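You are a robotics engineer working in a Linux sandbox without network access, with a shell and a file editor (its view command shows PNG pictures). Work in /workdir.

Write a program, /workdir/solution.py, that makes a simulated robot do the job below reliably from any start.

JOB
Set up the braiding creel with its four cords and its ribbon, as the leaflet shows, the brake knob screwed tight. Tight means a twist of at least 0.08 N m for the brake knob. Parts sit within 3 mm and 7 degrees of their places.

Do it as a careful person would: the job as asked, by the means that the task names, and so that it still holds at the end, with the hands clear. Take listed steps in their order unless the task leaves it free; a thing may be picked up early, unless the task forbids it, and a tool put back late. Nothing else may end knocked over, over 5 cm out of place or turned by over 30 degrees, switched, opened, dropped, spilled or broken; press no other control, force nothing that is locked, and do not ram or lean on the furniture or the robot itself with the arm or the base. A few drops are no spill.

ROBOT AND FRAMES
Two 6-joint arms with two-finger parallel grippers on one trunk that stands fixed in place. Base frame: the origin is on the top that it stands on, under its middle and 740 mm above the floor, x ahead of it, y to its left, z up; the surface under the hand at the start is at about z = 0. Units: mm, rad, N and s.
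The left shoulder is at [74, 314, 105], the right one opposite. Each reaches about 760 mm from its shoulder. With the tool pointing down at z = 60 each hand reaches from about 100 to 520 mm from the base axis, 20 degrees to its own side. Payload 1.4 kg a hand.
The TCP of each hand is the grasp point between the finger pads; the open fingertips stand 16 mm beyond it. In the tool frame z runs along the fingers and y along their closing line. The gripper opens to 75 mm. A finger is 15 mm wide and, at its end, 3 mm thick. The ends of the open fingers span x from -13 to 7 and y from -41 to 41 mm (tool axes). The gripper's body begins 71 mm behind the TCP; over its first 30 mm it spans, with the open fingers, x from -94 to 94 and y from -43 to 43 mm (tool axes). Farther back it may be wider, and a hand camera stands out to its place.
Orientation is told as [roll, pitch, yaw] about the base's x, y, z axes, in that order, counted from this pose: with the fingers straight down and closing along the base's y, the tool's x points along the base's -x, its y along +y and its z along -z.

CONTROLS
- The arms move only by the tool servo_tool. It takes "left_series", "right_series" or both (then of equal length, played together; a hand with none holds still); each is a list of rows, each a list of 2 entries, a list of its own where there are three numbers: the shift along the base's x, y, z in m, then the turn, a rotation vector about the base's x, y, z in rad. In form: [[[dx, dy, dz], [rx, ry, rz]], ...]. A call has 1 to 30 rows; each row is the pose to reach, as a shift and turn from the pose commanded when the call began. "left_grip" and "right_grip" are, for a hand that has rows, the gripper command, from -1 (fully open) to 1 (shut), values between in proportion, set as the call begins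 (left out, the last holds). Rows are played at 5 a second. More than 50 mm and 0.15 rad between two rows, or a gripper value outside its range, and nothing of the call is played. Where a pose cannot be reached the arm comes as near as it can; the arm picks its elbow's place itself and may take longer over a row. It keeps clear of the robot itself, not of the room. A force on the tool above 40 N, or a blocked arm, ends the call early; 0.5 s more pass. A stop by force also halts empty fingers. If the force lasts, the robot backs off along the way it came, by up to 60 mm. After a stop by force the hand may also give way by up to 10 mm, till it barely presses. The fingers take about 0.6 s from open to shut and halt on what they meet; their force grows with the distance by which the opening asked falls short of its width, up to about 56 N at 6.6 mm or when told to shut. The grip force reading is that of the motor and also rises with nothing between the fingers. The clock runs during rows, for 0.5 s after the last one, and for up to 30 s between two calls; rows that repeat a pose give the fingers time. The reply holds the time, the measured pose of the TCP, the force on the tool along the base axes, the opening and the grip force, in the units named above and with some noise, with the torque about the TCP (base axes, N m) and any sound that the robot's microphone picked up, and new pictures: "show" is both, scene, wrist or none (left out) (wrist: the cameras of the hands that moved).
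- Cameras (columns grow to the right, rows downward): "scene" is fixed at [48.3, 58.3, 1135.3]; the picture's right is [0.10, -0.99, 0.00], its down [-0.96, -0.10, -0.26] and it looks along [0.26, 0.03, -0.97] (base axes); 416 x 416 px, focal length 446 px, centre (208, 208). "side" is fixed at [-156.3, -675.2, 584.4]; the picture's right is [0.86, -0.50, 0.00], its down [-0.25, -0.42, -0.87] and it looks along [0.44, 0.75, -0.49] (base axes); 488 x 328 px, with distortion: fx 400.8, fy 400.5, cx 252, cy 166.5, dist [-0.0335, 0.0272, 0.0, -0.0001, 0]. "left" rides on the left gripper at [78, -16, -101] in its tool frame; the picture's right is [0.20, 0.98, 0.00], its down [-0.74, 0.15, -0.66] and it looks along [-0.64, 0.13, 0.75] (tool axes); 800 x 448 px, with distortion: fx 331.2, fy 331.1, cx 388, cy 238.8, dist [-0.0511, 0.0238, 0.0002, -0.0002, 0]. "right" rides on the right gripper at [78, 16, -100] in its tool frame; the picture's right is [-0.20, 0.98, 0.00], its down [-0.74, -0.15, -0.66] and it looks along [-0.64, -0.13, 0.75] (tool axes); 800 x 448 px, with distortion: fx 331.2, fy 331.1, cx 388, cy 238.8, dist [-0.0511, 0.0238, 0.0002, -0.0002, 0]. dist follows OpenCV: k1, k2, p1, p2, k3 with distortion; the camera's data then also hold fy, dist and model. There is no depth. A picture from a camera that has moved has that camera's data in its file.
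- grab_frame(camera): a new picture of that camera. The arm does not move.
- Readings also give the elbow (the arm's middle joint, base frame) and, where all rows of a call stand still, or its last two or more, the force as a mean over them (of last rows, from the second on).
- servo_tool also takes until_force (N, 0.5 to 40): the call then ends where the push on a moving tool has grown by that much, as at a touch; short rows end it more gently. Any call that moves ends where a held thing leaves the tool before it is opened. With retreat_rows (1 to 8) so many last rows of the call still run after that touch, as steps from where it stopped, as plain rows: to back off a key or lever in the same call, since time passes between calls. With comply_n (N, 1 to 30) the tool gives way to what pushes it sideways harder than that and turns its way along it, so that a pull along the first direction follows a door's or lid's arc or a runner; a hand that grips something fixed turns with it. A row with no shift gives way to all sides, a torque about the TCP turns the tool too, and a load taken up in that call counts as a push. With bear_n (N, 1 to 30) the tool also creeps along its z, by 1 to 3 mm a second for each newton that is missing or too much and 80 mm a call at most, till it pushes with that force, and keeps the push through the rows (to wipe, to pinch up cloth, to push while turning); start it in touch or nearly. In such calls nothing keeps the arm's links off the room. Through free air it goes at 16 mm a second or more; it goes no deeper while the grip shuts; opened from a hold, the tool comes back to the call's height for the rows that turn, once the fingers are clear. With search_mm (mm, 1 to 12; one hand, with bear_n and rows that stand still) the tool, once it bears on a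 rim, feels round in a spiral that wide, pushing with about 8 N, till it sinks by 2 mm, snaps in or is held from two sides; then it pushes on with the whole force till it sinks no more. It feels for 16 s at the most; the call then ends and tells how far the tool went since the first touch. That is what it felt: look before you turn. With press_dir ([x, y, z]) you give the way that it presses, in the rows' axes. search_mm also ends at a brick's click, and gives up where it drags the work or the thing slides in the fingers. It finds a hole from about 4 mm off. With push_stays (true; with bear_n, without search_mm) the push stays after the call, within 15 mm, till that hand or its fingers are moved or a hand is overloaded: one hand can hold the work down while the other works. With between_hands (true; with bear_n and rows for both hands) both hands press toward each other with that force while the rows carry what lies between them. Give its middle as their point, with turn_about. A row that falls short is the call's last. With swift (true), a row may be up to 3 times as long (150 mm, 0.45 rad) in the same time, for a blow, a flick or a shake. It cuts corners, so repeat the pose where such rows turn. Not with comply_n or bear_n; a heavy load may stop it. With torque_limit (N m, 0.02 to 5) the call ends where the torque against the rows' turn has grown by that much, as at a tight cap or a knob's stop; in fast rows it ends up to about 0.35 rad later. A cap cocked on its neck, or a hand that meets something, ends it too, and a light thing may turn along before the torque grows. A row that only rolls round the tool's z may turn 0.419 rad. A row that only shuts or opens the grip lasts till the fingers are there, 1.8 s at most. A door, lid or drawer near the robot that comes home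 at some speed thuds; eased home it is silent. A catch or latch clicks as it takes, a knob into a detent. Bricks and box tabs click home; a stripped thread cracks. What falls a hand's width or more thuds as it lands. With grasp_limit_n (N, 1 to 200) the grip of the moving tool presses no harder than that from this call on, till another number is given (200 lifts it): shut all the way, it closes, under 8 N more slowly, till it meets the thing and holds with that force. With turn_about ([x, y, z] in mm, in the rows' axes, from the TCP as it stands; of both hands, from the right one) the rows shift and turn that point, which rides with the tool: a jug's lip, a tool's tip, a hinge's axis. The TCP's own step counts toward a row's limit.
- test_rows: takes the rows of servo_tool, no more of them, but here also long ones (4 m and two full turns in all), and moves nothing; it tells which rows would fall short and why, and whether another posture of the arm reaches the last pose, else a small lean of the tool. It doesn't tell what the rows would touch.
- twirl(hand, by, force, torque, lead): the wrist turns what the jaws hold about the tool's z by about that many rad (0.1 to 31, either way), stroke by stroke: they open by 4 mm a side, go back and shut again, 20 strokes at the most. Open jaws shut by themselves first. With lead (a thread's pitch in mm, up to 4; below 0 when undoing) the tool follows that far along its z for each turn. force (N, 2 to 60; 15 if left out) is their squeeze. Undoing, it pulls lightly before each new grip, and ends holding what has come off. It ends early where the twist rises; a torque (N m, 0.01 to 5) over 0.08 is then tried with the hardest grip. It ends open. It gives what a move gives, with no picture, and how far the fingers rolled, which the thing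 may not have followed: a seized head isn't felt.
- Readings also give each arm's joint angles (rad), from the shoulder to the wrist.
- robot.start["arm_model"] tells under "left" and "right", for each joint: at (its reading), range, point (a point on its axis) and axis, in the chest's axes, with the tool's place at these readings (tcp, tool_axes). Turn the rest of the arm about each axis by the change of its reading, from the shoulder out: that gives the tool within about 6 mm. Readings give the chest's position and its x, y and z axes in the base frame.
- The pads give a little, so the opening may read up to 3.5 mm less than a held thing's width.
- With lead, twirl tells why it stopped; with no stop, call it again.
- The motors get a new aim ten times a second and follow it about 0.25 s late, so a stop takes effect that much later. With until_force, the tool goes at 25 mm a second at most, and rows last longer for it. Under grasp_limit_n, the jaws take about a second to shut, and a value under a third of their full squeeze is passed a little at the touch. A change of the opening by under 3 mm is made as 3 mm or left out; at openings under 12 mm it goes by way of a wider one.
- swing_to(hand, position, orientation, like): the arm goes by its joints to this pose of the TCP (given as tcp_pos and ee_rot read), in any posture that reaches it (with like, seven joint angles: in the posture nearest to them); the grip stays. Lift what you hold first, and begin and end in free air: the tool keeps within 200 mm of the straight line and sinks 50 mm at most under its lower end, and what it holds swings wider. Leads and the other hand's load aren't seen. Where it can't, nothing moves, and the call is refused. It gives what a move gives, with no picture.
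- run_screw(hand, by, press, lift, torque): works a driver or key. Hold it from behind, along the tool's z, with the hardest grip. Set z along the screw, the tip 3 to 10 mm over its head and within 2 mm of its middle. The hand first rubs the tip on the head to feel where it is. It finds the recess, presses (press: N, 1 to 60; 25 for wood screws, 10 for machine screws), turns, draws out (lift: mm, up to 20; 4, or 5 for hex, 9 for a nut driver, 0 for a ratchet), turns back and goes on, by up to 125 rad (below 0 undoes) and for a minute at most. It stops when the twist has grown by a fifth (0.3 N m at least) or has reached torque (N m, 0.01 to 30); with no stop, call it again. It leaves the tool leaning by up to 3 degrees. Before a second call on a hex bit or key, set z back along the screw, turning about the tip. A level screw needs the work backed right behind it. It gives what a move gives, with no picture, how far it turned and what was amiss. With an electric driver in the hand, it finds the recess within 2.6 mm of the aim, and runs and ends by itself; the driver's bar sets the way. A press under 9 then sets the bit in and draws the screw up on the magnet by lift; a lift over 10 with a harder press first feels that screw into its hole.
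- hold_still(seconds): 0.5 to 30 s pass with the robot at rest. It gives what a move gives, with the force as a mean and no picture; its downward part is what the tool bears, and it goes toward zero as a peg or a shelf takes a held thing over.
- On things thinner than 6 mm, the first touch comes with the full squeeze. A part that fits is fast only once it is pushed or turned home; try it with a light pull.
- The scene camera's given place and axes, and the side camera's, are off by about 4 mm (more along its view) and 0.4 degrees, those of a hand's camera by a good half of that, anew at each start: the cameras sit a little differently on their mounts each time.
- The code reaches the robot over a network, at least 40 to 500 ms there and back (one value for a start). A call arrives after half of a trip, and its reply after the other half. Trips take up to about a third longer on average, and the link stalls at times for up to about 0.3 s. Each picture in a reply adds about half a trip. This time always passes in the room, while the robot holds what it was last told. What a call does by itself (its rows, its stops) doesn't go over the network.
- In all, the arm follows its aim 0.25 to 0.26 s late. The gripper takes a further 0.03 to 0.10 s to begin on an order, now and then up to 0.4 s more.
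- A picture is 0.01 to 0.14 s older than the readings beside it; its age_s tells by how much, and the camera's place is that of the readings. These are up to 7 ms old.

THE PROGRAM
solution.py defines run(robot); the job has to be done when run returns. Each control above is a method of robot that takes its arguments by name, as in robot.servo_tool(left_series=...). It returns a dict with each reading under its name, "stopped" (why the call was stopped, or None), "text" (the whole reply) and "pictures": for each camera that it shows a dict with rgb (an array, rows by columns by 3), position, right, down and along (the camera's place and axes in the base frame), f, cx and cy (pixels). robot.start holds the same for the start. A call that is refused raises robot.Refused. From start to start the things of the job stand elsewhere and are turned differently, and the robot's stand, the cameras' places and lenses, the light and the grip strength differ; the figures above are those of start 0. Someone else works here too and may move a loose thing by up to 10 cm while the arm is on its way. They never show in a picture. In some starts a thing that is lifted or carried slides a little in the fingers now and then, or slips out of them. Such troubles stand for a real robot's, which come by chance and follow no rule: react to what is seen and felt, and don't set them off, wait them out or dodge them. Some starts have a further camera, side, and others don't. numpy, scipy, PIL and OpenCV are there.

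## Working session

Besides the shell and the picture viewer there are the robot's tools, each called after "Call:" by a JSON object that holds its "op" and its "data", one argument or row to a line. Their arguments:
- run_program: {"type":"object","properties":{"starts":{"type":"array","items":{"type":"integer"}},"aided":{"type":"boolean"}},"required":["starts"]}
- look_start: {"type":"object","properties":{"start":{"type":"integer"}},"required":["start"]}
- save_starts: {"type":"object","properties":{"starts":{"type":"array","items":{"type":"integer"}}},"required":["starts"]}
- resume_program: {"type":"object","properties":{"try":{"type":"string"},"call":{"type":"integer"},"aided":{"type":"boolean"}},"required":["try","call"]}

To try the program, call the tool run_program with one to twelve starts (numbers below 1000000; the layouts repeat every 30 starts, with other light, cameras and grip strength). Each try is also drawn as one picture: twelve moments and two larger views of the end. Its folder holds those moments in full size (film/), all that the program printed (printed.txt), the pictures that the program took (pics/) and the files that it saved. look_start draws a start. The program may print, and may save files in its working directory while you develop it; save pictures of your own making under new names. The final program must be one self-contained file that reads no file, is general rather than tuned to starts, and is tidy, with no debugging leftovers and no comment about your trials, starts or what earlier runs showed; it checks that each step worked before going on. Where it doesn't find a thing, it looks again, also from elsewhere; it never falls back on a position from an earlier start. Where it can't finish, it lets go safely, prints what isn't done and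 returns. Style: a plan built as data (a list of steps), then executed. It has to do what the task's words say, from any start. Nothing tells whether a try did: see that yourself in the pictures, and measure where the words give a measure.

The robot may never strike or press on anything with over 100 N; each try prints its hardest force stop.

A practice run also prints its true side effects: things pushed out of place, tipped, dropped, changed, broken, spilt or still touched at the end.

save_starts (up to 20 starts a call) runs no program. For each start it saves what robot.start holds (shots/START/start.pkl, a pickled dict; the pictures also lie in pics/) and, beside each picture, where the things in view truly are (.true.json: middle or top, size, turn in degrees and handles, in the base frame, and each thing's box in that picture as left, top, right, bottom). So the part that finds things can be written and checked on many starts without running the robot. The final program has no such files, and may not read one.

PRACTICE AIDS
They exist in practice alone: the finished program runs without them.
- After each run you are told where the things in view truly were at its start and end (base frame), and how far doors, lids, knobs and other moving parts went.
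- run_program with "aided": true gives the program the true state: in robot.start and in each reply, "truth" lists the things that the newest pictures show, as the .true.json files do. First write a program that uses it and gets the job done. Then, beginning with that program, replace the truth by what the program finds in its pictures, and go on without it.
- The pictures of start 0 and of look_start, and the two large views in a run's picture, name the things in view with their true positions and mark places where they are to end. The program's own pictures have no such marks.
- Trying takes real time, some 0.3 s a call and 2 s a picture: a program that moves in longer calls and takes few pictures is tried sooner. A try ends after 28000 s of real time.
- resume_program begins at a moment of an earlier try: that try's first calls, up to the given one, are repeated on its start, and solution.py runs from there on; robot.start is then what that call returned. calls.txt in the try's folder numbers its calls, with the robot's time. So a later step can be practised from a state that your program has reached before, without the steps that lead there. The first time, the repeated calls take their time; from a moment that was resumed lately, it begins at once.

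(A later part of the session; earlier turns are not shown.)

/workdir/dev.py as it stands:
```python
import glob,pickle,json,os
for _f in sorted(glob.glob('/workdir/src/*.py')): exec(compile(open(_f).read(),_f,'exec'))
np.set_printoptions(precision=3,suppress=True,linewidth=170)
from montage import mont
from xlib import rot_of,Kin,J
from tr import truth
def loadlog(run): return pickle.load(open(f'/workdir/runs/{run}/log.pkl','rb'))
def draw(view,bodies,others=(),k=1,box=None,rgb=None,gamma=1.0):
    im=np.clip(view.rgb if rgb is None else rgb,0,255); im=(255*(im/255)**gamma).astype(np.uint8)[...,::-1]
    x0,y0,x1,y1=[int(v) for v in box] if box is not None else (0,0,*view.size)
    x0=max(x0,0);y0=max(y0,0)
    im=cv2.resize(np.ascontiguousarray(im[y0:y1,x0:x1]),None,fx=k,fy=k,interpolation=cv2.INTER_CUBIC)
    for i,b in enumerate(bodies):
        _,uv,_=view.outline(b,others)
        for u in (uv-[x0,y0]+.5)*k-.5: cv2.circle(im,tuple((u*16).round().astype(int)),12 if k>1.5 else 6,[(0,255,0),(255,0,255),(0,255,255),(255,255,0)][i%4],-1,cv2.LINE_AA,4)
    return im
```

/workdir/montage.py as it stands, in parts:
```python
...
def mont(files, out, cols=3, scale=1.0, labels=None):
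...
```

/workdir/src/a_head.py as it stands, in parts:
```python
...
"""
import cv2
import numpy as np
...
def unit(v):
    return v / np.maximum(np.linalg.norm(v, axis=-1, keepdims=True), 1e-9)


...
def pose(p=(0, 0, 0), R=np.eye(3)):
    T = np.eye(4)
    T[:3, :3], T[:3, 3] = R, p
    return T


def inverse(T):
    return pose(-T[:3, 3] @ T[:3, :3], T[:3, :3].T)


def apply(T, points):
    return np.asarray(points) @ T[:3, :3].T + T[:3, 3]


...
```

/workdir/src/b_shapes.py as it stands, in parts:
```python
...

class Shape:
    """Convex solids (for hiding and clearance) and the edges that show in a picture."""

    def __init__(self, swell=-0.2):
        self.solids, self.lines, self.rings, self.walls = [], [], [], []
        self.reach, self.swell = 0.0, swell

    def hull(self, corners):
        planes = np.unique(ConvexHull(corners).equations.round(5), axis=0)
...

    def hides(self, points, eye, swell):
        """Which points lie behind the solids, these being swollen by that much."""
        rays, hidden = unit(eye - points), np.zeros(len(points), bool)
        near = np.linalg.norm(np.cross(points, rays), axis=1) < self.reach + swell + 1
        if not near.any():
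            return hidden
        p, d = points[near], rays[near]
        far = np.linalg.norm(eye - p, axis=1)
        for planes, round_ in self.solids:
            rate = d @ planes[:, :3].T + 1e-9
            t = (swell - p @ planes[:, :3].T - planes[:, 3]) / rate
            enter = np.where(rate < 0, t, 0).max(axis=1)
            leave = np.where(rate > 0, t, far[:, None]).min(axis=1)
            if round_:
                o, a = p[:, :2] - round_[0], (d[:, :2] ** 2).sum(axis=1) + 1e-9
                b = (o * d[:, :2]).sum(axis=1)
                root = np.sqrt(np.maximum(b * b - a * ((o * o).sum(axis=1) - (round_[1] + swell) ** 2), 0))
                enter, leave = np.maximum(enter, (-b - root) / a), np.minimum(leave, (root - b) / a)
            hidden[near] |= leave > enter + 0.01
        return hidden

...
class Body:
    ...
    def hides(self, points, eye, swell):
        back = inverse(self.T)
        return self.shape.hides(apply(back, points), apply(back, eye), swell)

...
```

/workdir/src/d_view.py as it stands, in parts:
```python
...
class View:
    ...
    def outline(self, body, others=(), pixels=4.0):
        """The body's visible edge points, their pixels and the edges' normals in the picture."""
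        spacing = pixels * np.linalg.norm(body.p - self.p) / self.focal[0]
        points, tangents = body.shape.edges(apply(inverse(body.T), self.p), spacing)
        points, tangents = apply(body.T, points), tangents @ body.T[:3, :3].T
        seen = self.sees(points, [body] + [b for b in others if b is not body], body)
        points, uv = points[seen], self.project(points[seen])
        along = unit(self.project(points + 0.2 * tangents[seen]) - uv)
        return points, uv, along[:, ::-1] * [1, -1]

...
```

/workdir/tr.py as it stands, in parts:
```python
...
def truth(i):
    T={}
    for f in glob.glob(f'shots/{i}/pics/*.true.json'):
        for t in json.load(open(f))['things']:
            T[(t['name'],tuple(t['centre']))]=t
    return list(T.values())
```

View /workdir/start0/pics/000_scene.png

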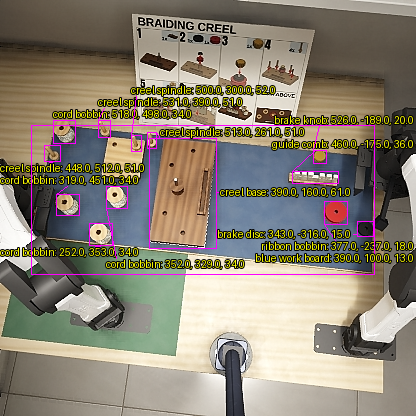

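View /workdir/start0/pics/000_side.png

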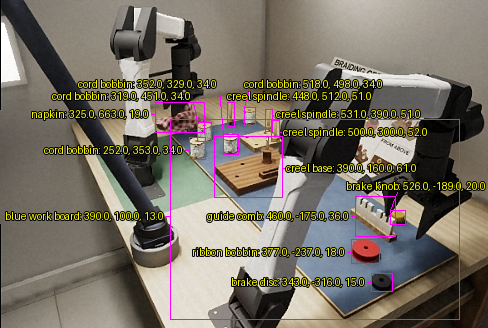

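```bash
cd /workdir; cat t8.py t10.py ba.py montage.py tr.py; ls runs runs/004_start0 runs/004_start0/pics v; python -c "
from tr import truth
import json
for t in truth(0): print(t)
" | cut -c1-330
```

```text
from t4 import *
g=pickle.load(open('g.pkl','rb'))
def design(Jm,q,qc,R,mode):
    M=np.zeros((6,6));M[:3,:3]=R;M[3:,3:]=R
    A=[Jm,M];sg=[[.04]*6,[2.5]*3+[.005]*3]
    if 'g' in mode: A.append(Jm*(-Jm[2]/300)); sg.append([.02]*6)
    if 'b' in mode: A.append(Jm*np.clip((qc-q)/np.array([.005,.014,.012,.012,.012,.012]),-1,1)); sg.append([.005]*6)
    if 's' in mode: A.append(Jm*(q-np.array([0,.5,1.3,1.2,1.57,0])));sg.append([.02]*6)
    if 'o' in mode: A.append(np.eye(6));sg.append([3]*3+[.005]*3)
    return np.hstack(A),np.concatenate(sg)
def solve(k,D,mode):
    As=[];E=[];W=[]
    for T,read,tool,q,qc,cov,s in D:
        p,R,Jm=k.fk(q,True); Jm=Jm.copy(); Jm[:3]+=np.cross(Jm[3:].T,read[:3,3]-p).T
        A,sg=design(Jm,q,qc,R,mode); As.append(A);E.append(gap(T,read)); W.append(np.linalg.cholesky(np.linalg.inv(cov+np.diag([.3,.3,.3,.001,.001,.001])**2)).T*(s[0]>.7))
    w=np.ones(len(D))
    for it in range(30):
        A=np.vstack([u*w_@a for u,w_,a in zip(w,W,As)]); b=np.concatenate([u*w_@e for u,w_,e in zip(w,W,E)])
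        x=np.linalg.solve(A.T@A+np.diag(1/sg**2),A.T@b)
        res=np.array([e-a@x for e,a in zip(E,As)]); chi=np.array([np.sqrt(np.mean((w_@r)**2)) for w_,r in zip(W,res)]); w=1/np.sqrt(1+(chi/2)**2)
    return x,sg,res,chi,[nudged(d[1],a@x) for d,a in zip(D,As)]
out=[]
for run,h,D in pickle.load(open('cal2.pkl','rb')):
    k=Kin(loadlog(run)[0][2],h); V=views(run,h); B=scene(run,g)
    for rep in range(2):
        pred=solve(k,D,'g')[4]; D2=[]
        for v,d,T in zip(V,D,pred):
            v.T=T; cov=fit([(v,b) for b in B],{v:firmness(5,.02)},B,(4,3,2,1.2,.8,.6))[v]; D2.append((v.T,*d[1:5],cov,v.support(B[1],B)))
        D=D2
    out.append((run,h,D)); D=[d for d in D if d[6][1]>100]
    print(run,h,len(D),np.round([d[6][0] for d in D],2))
    for mode in ('','g','b','gb','gbs','gbo'):
        x,sg,res,chi,_=solve(k,D,mode)
        print('  %4s'%mode,'chi %.2f'%np.sqrt(np.mean(chi**2)),(res.std(0)*[1,1,1,1e3,1e3,1e3]).round(1),end=' ')
        print((x*np.where(sg<1,1e3,1)).round(0).astype(int) if mode in('gb','') else '')
pickle.dump(out,open('cal2.pkl','wb'))
from dev import *; from ba import bundle
G=dict(ax=6.,az=14.,at=2.,bx=-8.5,bz=15.,cx=-26.,dx=5.,dt=7.5,dz=-12.,ex=5.,et=23.,fx=-45.,ix=6.,it=1.)
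def fingers(g,w):
    s=Shape()
    for sd in (-1,1):
        P=lambda x,y,z:(x,sd*(w/2+y),z)
        s.line(P(g['ax'],g['at'],g['az']),P(g['dx'],g['dt'],g['dz'])).line(P(g['dx'],g['dt'],g['dz']-3),P(g['ex'],g['et'],-50))
        s.line(P(g['ax'],0,g['az']),P(g['bx'],0,g['bz']),P(g['cx'],0,-12),P(g['fx'],0,-35))
        s.line(P(g['ax'],0,g['az']),P(g['ax'],g['at'],g['az']))
    return s
items=[];VV=[]
def add(r,h,firm):
    v=View(r['pictures'][h]); v.raw=r['pictures'][h]['rgb']; tool=pose(r[h+'_tcp_pos'],rot_of(r[h+'_ee_rot'])); v.T=inverse(tool)@v.T; v.T0=v.T; v.h=h
    v.mk=MK.setdefault(round(r[h+'_width']),lambda g,w=r[h+'_width']:[Body(fingers(g,w),np.eye(4))]); VV.append(v)
MK={}
for i in range(30):
    st=pickle.load(open(f'shots/{i}/start.pkl','rb'))
    for h in ('left','right'): add(st,h,None)
for h in ('left','right'):
    M=[v.T0 for v in VV if v.h==h]; m=nudged(M[0],np.mean([gap(T,M[0]) for T in M],0)); print(h,m.round(4))
    for v in VV:
        if v.h==h: v.T0=v.T=m
g=G
for rep in range(4):
    for v in VV:
        v.T=v.T0; B=v.mk(g); fit([(v,B[0])],{v:firmness(2.5,.004)},B,(8,5,3,2,1))
    e=np.array([gap(v.T,v.T0) for v in VV]); print(e[::2].mean(0),e[1::2].mean(0),e.std(0),np.mean([v.support(v.mk(g)[0])[0] for v in VV]))
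    m=e.mean(0)
    for v in VV: v.T=nudged(v.T,-m*[1,0,1,0,0,0])
    g=dict(g)
    for k in g:
        if k[1]=='x': g[k]-=m[0]
        if k[1]=='z': g[k]-=m[2]
    g=bundle([(v,v.mk,firmness(.01,1e-5)) for v in VV],g,[k for k in g if k[0]!='i'],[2,1.5,1,1],sig=.3)
    print({k:round(float(x),1) for k,x in g.items()})
mont([draw(VV[i],VV[i].mk(g),(),2,(180,150,600,380),VV[i].raw,.6) for i in (0,1,8,13)],'v/a.png',2)
from dev import *
def bundle(items,G,names,blurs,sig=3.0):
    """items: list of (view, make(G)->list of bodies, firmness or None); geometry GN with poses eliminated"""
    G=dict(G)
    for blur in blurs:
        H=np.eye(len(names))/sig**2; g=np.zeros(len(names)); keep=[]
        cache={}
        for v,mk,firm in items:
            if mk not in cache: cache[mk]=(mk(G),[mk({**G,n:G[n]+1e-3}) for n in names])
            B,Bs=cache[mk]; rows=[];offs=[];ws=[]
            for bi,b in enumerate(B):
                sp=4*np.linalg.norm(b.p-v.p)/v.focal[0]; eye=apply(inverse(b.T),v.p)
                P,Tn=b.shape.edges(eye,sp); P=apply(b.T,P); Tn=Tn@b.T[:3,:3].T
                seen=v.sees(P,B,b)
                if not seen.any(): continue
                Pv=P[seen]; uv=v.project(Pv); al=unit(v.project(Pv+.2*Tn[seen])-uv); n=al[:,::-1]*[1,-1]
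                pull=np.stack([((v.project(Pv+.1*e)-uv)*n).sum(1)/.1 for e in (X,Y,Z)],1)
                cols=[]
                for Bk in Bs:
                    Q=apply(Bk[bi].T,Bk[bi].shape.edges(eye,sp)[0])
                    cols.append(((Q[seen]-Pv)*pull).sum(1)/1e-3 if len(Q)==len(P) else np.zeros(len(Pv)))
                rows.append(np.c_[-pull,-np.cross(Pv-v.p,pull),np.array(cols).T]); o,w=v.crossings(uv,n,np.ceil(2.5*blur+1)); offs.append(o);ws.append(w)
            if not rows: continue
            rows=np.vstack(rows);o=np.vstack(offs);w=np.vstack(ws)
            like=w*np.exp(-.5*(o/blur)**2); like/=(like.sum(1,keepdims=True)+.15)
            N=rows.T@(rows*like.sum(1)[:,None]); r=rows.T@(like*o).sum(1)
            A=np.linalg.inv(N[:6,:6]+firm)
            H+=N[6:,6:]-N[6:,:6]@A@N[:6,6:]; g+=r[6:]-N[6:,:6]@A@r[:6]; keep.append((v,A,N[:6,6:],r[:6]))
        d=np.linalg.solve(H,g)
        for n,x in zip(names,d): G[n]+=x
        for v,A,N,r in keep: v.T=nudged(v.T,A@(r-N@d))
    return G
import sys, cv2, numpy as np
def mont(files, out, cols=3, scale=1.0, labels=None):
    ims=[cv2.imread(f) if isinstance(f,str) else f for f in files]
    ims=[cv2.resize(i,None,fx=scale,fy=scale,interpolation=cv2.INTER_CUBIC if scale>1 else cv2.INTER_AREA) for i in ims]
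    h=max(i.shape[0] for i in ims); w=max(i.shape[1] for i in ims)
    rows=(len(ims)+cols-1)//cols
    M=np.zeros((rows*h,cols*w,3),np.uint8)
    for k,i in enumerate(ims):
        r,c=divmod(k,cols); M[r*h:r*h+i.shape[0],c*w:c*w+i.shape[1]]=i
        if labels: cv2.putText(M,str(labels[k]),(c*w+4,r*h+16),cv2.FONT_HERSHEY_SIMPLEX,0.5,(0,255,255),1,cv2.LINE_AA)
    cv2.imwrite(out,M)
import json,glob
def truth(i):
    T={}
    for f in glob.glob(f'shots/{i}/pics/*.true.json'):
        for t in json.load(open(f))['things']:
            T[(t['name'],tuple(t['centre']))]=t
    return list(T.values())
runs:
003_start4
004_start0
005_start0
006_start0
006_start11
006_start12
007_start0
007_start11
007_start12
008_start0

runs/004_start0:
calls.txt
film
film.png
log.pkl
pics
printed.txt
solution.py

runs/004_start0/pics:
000_left.json
000_left.png
000_right.json
000_right.png
000_scene.json
000_scene.png
000_side.json
000_side.png
002_left.json
002_left.png
003_left.json
003_left.png
005_left.json
005_left.png
006_left.json
006_left.png
007_left.json
007_left.png
008_left.json
008_left.png
010_left.json
010_left.png
011_left.json
011_left.png
012_left.json
012_left.png
013_left.json
013_left.png
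015_left.json
015_left.png
016_right.json
016_right.png
017_right.json
017_right.png
018_right.json
018_right.png
019_right.json
019_right.png
021_right.json
021_right.png
022_right.json
022_right.png
022_scene.json
022_scene.png

v:
a.png
b.png
m1.png
m2.png
m3.png
s0.png
{'name': 'creel base', 'centre': [390.0, 160.0, 61.0], 'size': [280.0, 140.0, 104.0], 'yaw': 0.0, 'tilt': 0, 'foot_top_z': [9.0, 113.0], 'box': [-46, 100, 108, 369]}
{'name': 'creel spindle', 'centre': [448.0, 512.0, 51.0], 'size': [24.0, 24.0, 84.0], 'yaw': -178.0, 'tilt': 0, 'foot_top_z': [9.0, 93.0], 'box': [346, 334, 371, 414]}
{'name': 'cord bobbin', 'centre': [518.0, 498.0, 34.0], 'size': [44.0, 44.0, 50.0], 'yaw': 35.0, 'tilt': 0, 'foot_top_z': [9.0, 59.0], 'box': [314, 359, 353, 414]}
{'name': 'creel spindle', 'centre': [513.0, 261.0, 51.0], 'size': [24.0, 24.0, 84.0], 'yaw': 5.0, 'tilt': 0, 'foot_top_z': [9.0, 93.0], 'box': [69, 349, 129, 423]}
{'name': 'cord bobbin', 'centre': [319.0, 451.0, 34.0], 'size': [44.0, 44.0, 50.0], 'yaw': 63.0, 'tilt': 0, 'foot_top_z': [9.0, 59.0], 'box': [278, 209, 333, 296]}
{'name': 'creel spindle', 'centre': [531.0, 390.0, 51.0], 'size': [24.0, 24.0, 84.0], 'yaw': 6.0, 'tilt': 0, 'foot_top_z': [9.0, 93.0]}
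{'name': 'cord bobbin', 'centre': [252.0, 353.0, 34.0], 'size': [44.0, 44.0, 50.0], 'yaw': -113.0, 'tilt': 0, 'foot_top_z': [9.0, 59.0], 'box': [67, 96, 197, 199]}
{'name': 'creel spindle', 'centre': [500.0, 300.0, 52.0], 'size': [24.0, 24.0, 84.0], 'yaw': -90.0, 'tilt': 0, 'foot_top_z': [10.0, 94.0], 'box': [110, 377, 142, 421]}
{'name': 'cord bobbin', 'centre': [352.0, 329.0, 34.0], 'size': [44.0, 44.0, 50.0], 'yaw': -115.0, 'tilt': 0, 'foot_top_z': [9.0, 59.0], 'box': [89, 220, 187, 304]}
{'name': 'ribbon bobbin', 'centre': [377.0, -237.0, 18.0], 'size': [56.0, 56.0, 18.0], 'yaw': 137.0, 'tilt': 0, 'foot_top_z': [9.0, 27.0]}
{'name': 'brake disc', 'centre': [343.0, -316.0, 15.0], 'size': [38.0, 38.0, 11.0], 'yaw': -96.0, 'tilt': 0, 'foot_top_z': [9.0, 20.0]}
{'name': 'guide comb', 'centre': [460.0, -175.0, 36.0], 'size': [110.0, 8.0, 54.0], 'yaw': -90.0, 'tilt': 0, 'foot_top_z': [9.0, 63.0]}
{'name': 'brake knob', 'centre': [526.0, -189.0, 20.0], 'size': [32.0, 32.0, 21.0], 'yaw': 92.0, 'tilt': 0, 'foot_top_z': [9.0, 30.0]}
{'name': 'napkin', 'centre': [325.0, 663.0, 19.0], 'corners': [[289.0, 535.0, 14.0], [389.0, 619.0, 3.0], [357.0, 774.0, 5.0], [216.0, 656.0, 6.0]], 'top_z': 71.0, 'own_corners': [[330.0, 776.0, 1.0], [367.0, 684.0, 1.0], [285.0, 569.0, 1.0], [240.0, 722.0, 1.0]], 'lies_open': 0.33, 'box': [415, 156, 657, 346]}
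{'name': 'blue work board', 'centre': [390.0, 100.0, 13.0], 'size': [880.0, 320.0, 26.0], 'yaw': -90.0, 'tilt': 0, 'foot_top_z': [0.0, 26.0], 'box': [-49, 54, 442, 386]}
```

```bash
cd /workdir; python -c "
from montage import mont
mont(['runs/004_start0/pics/%03d_left.png'%i for i in (2,3,5,6,7,8)],'v/a.png',2,1.0,[2,3,5,6,7,8])"; cat runs/004_start0/calls.txt | head -30
```

```text
1 1.4 s servo_tool
2 4.6 s servo_tool
3 5.6 s servo_tool
4 7.0 s servo_tool
5 8.4 s servo_tool
6 9.6 s servo_tool
7 10.7 s servo_tool
8 12.8 s servo_tool
9 13.7 s servo_tool
10 15.6 s servo_tool
11 17.4 s servo_tool
12 18.6 s servo_tool
13 19.8 s servo_tool
14 21.4 s servo_tool
15 22.3 s servo_tool
16 23.9 s servo_tool
17 26.0 s servo_tool
18 26.9 s servo_tool
```

View /workdir/v/a.png

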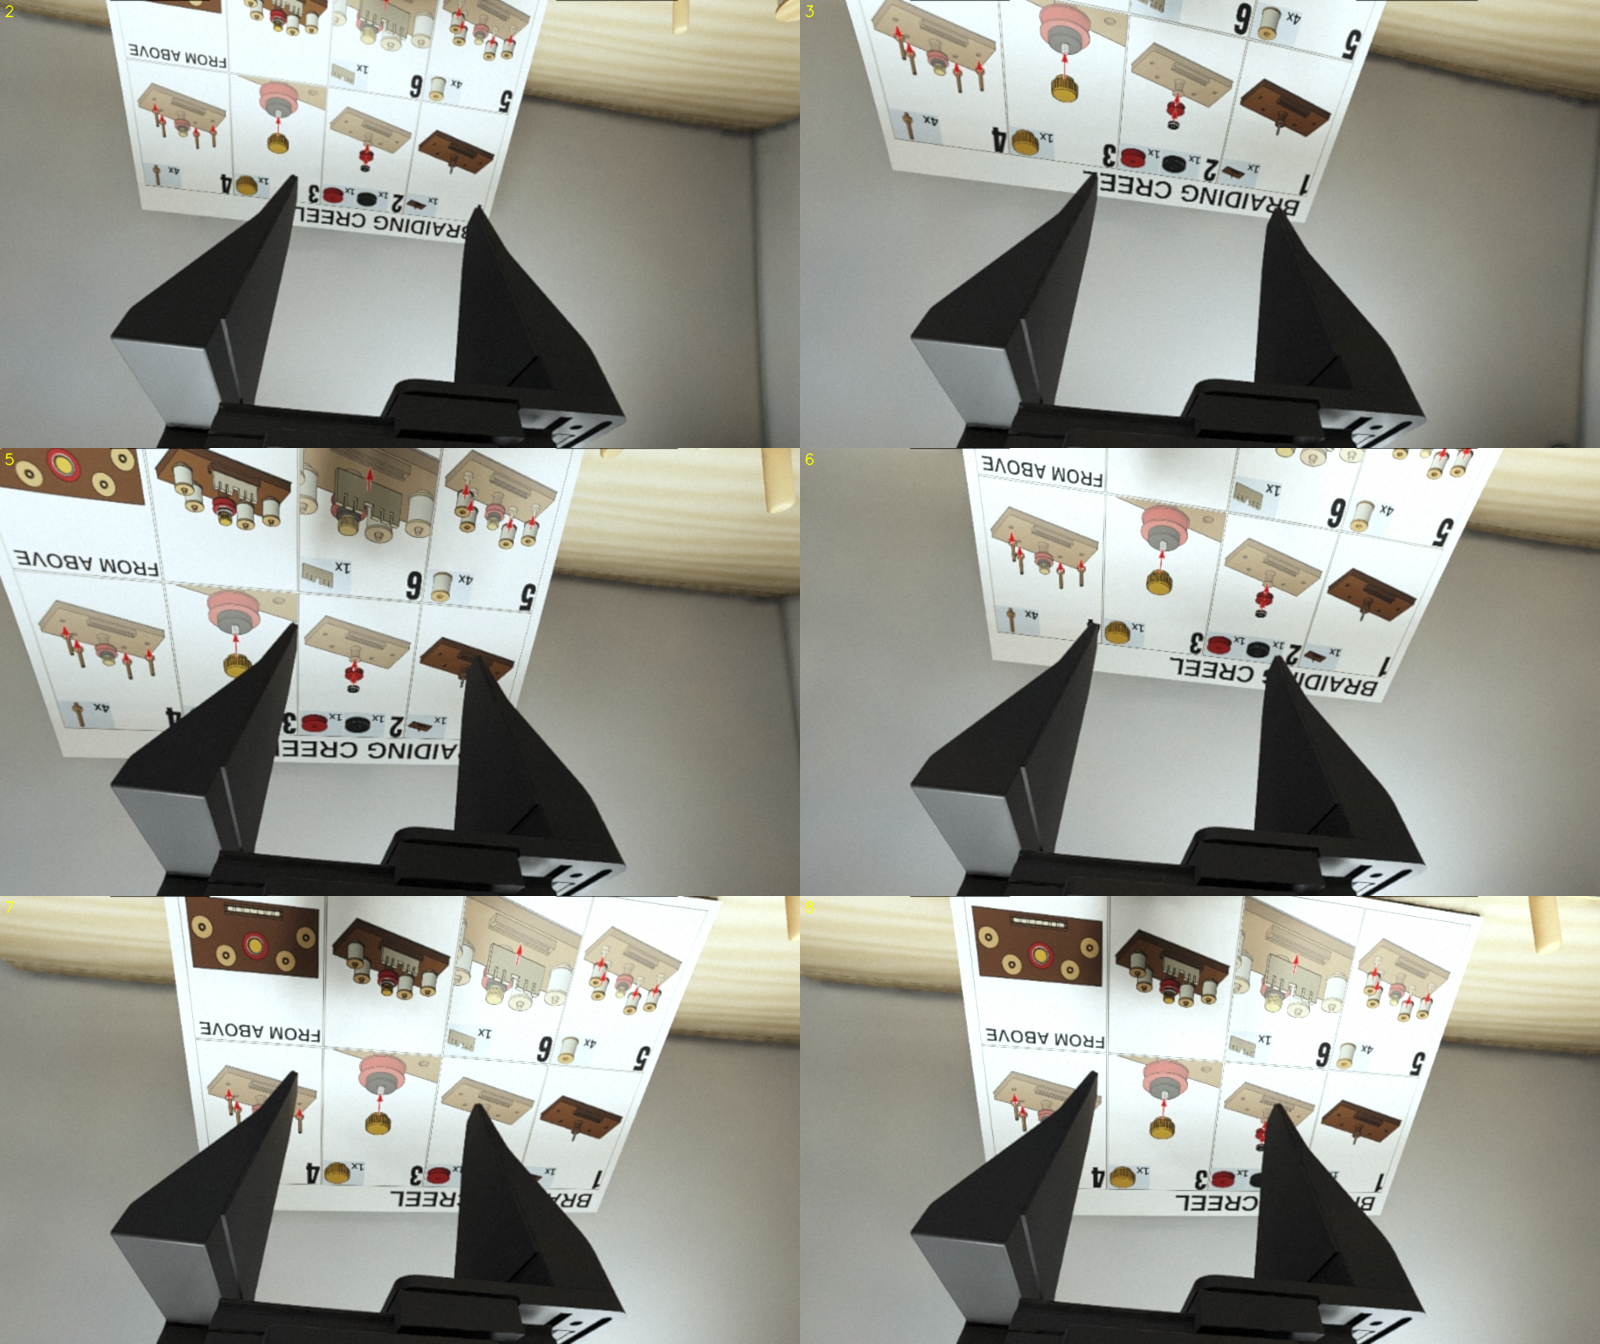

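```bash
cd /workdir; python - <<'E'
import re
s=open('src/b_shapes.py').read()
a=s.index('class Shape:'); b=s.index('    def hides(self, points, eye, swell):\n        """Which points lie behind')
new='''def stitches(a, b):
    """Points a millimetre apart from a to b, each followed by the line's direction."""
    n = max(int(np.linalg.norm(b - a)), 1)
    return np.c_[a + np.outer((np.arange(n) + 0.5) / n, b - a), np.tile(unit(b - a), (n, 1))]


class Shape:
    """Convex solids (for hiding and clearance) and the edges that show in a picture."""

    def __init__(self, swell=-0.2):
        self.solids, self.corners, self.walls, self.creases = [], [], [], np.zeros((0, 6))
        self.reach, self.swell = 0.0, swell

    def hull(self, corners):
        corners = np.array(corners, float)
        self.solids.append((np.unique(ConvexHull(corners).equations.round(5), axis=0), None))
        self.corners.append(corners)
        self.reach = max(self.reach, np.linalg.norm(corners, axis=1).max())
        return self

    def block(self, xs, ys, zs):
        return self.hull([(x, y, z) for x in xs for y in ys for z in zs])

    def line(self, *points):
        points = np.array(points, float)
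        self.creases = np.vstack([self.creases, *map(stitches, points[:-1], points[1:])])
        return self

    def frame(self, xs, ys, z):
        (x0, x1), (y0, y1) = xs, ys
        return self.line((x0, y0, z), (x1, y0, z), (x1, y1, z), (x0, y1, z), (x0, y0, z))

    def ring(self, radius, z, at=(0, 0)):
        a = np.linspace(0, 2 * np.pi, int(2 * np.pi * radius), endpoint=False)
        c, s = np.cos(a), np.sin(a)
        ring = np.c_[at[0] + radius * c, at[1] + radius * s, z + 0 * a, -s, c, 0 * a]
        self.creases = np.vstack([self.creases, ring])
        return self

    def drum(self, radius, z0, z1, at=(0, 0), rims=(0, 1), wall=True):
        self.solids.append((np.array([(0, 0, 1, -z1), (0, 0, -1, z0)], float), (np.array(at), radius)))
        self.reach = max(self.reach, np.hypot(np.hypot(*at) + radius, max(abs(z0), abs(z1))))
        if wall:
            self.walls.append((np.array(at, float), radius, z0, z1))
        for end in rims:
            self.ring(radius, (z0, z1)[end], at)
        return self

    def edges(self, eye, angle):
        """Points along the edges, about that angle apart as seen from the eye, and their tangents."""
        edges = [self.creases]
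        for at, radius, z0, z1 in self.walls:
            dx, dy = eye[:2] - at
            half = np.arccos(min(radius / np.hypot(dx, dy), 1))
            for a in np.arctan2(dy, dx) + np.array([-half, half]):
                xy = at + radius * np.array([np.cos(a), np.sin(a)])
                edges.append(stitches(np.r_[xy, z0], np.r_[xy, z1]))
        edges = np.vstack(edges)
        share = np.minimum(1 / (angle * np.linalg.norm(edges[:, :3] - eye, axis=1)), 1)
        edges = edges[np.diff(np.floor(np.cumsum(share)), prepend=0) > 0]
        return edges[:, :3], edges[:, 3:]

'''
s=s[:a]+new+s[b:]
open('src/b_shapes.py','w').write(s)
s=open('src/d_view.py').read()
s=s.replace('''        spacing = pixels * np.linalg.norm(body.p - self.p) / self.focal[0]
        points, tangents = body.shape.edges(apply(inverse(body.T), self.p), spacing)
''','''        points, tangents = body.shape.edges(apply(inverse(body.T), self.p), pixels / self.focal[0])
''')
open('src/d_view.py','w').write(s)
E
cat > src/c_models.py <<'E'


# ---------------------------------------------------------------- the creel, its parts and the hand

BOARD_TOP, PLATE_TOP, RAIL_TOP, PLATFORM_TOP, STUD_TOP = 9.0, 33.0, 47.3, 73.0, 113.0
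BLUE = np.array([156.7, 436.3])                         # half the size of the board's blue face
BASE_ON_BOARD = pose((0, 60, 0))
RACK, RACK_TOP = ((20, 131), (180, 281)), 25.7          # on the board
RACK_HOLES = [(x, y) for x in (40, 110) for y in (200, 260)]
HOLDER = np.array([70, -275])
HOLES = [(112, -12), (66, 40), (-66, 40), (-112, -12)]  # on the base
POST, SLOT = (0, 15), (0, -52)


def board_shape():
    shape = Shape().block((-160, 160), (-440, 440), (0, BOARD_TOP))
    shape.frame(*np.outer(BLUE, (-1, 1)), BOARD_TOP)
    shape.block(*RACK, (BOARD_TOP, RACK_TOP)).frame(*RACK, RACK_TOP)
    for at in RACK_HOLES:
        shape.ring(5.4, RACK_TOP, at)
    return shape.block(HOLDER[0] + np.array([-12, 12]), HOLDER[1] + np.array([-65, 65]), (BOARD_TOP, 23))


def base_shape():
    plate, rail = ((-140, 140), (-70, 70)), ((-61.4, 61.4), SLOT[1] + np.array([-10.5, 10.5]))
    shape = Shape().block(*plate, (BOARD_TOP, PLATE_TOP)).frame(*plate, PLATE_TOP)
    for at in HOLES:
        shape.ring(5.4, PLATE_TOP, at)
    shape.block(*rail, (PLATE_TOP, RAIL_TOP)).frame(*rail, RAIL_TOP)
    shape.frame((-55.5, 55.5), SLOT[1] + np.array([-5.7, 5.7]), RAIL_TOP)
    shape.drum(11.6, PLATE_TOP, PLATFORM_TOP - 8, POST, rims=())
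    shape.drum(18, PLATFORM_TOP - 1, PLATFORM_TOP, POST, rims=(1,), wall=False)
    return shape.drum(4, PLATFORM_TOP, STUD_TOP - 1, POST, rims=(1,))


def comb_shape():
    shape = Shape().block((-55, 55), (-4, 4), (0, 35))
    for y in (-4, 4):
        shape.line((-55, y, 54), (-55, y, 0), (55, y, 0), (55, y, 54))
    for tooth in ((8, 19.5), (25, 37), (43, 55)):
        for xs in np.outer((-1, 1), tooth):
            shape.block(xs, (-4, 4), (35, 54)).frame(xs, (-4, 4), 54)
    return shape


def reel_shape(radius, height, flange, winding, bore):
    shape = Shape().drum(radius, 0, flange, wall=False).drum(winding, flange, height - flange, rims=())
    return shape.drum(radius, height - flange, height, wall=False).ring(bore, height)


SHAPES = {
    "ribbon bobbin": reel_shape(28, 18, 1.5, 24, 5),
    "brake disc": Shape().drum(19, 0, 11).ring(5, 11),
    "brake knob": Shape().drum(15.5, 7, 19, rims=(0,)).drum(14, 19, 21, rims=(1,), wall=False),
    "spindle": Shape().drum(5, 0, 16, rims=(0,)).drum(12, 16, 26).drum(5, 26, 84),
    "cord bobbin": reel_shape(22, 50, 3, 21, 5.7),
    "comb": comb_shape(),
}

FINGER = [(15, -9, 2.5), (-12, -26, 7.5), (-42, -50, 20), (-62, -94, 26), (-72, -94, 26)]  # z, back, thickness
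MOUNTS = {side: pose((78.2, -16.2 * sign, -101.3), Rotation.from_matrix(
    [[0.203 * sign, -0.739, -0.643], [0.979, 0.153 * sign, 0.133 * sign], [0, -0.657, 0.754]]).as_matrix())
    for side, sign in (("left", 1), ("right", -1))}


@cache
def hand_shape(width):
    """The fingers at that opening and the gripper's body, in the tool frame."""
    shape = Shape(swell=2.5).block((-94, 6), (-50, 50), (-85, -60))
    for side in (-1, 1):
        for ends in zip(FINGER, FINGER[1:]):
            shape.hull([(x, side * (width / 2 + y), z)
                        for z, back, thick in ends for x in (back, 6.5) for y in (0, thick)])
    return shape


def finger_edges(width):
    shape = Shape()
    for side in (-1, 1):
        for line in ([(6.4, 2.4, 14.1), (7.9, 5.4, -9.2)], [(7.9, 5.4, -12.2), (8.7, 20.2, -50)],
                     [(6.4, 2.4, 14.1), (6.4, 0, 14.1), (-5.5, 0, 14.4), (-25.5, 0, -12), (-40.3, 0, -35)]):
            shape.line(*[(x, side * (width / 2 + y), z) for x, y, z in line])
    return shape
E
sed -i 's/^import cv2$/from functools import cache\n\nimport cv2/' src/a_head.py
python - <<'E'
from montage import mont
mont([f'/workdir/shots/{i}/pics/000_scene.png' for i in range(30)],'/workdir/v/a.png',6,0.72,list(range(30)))
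E
```

```text
(no output)
```

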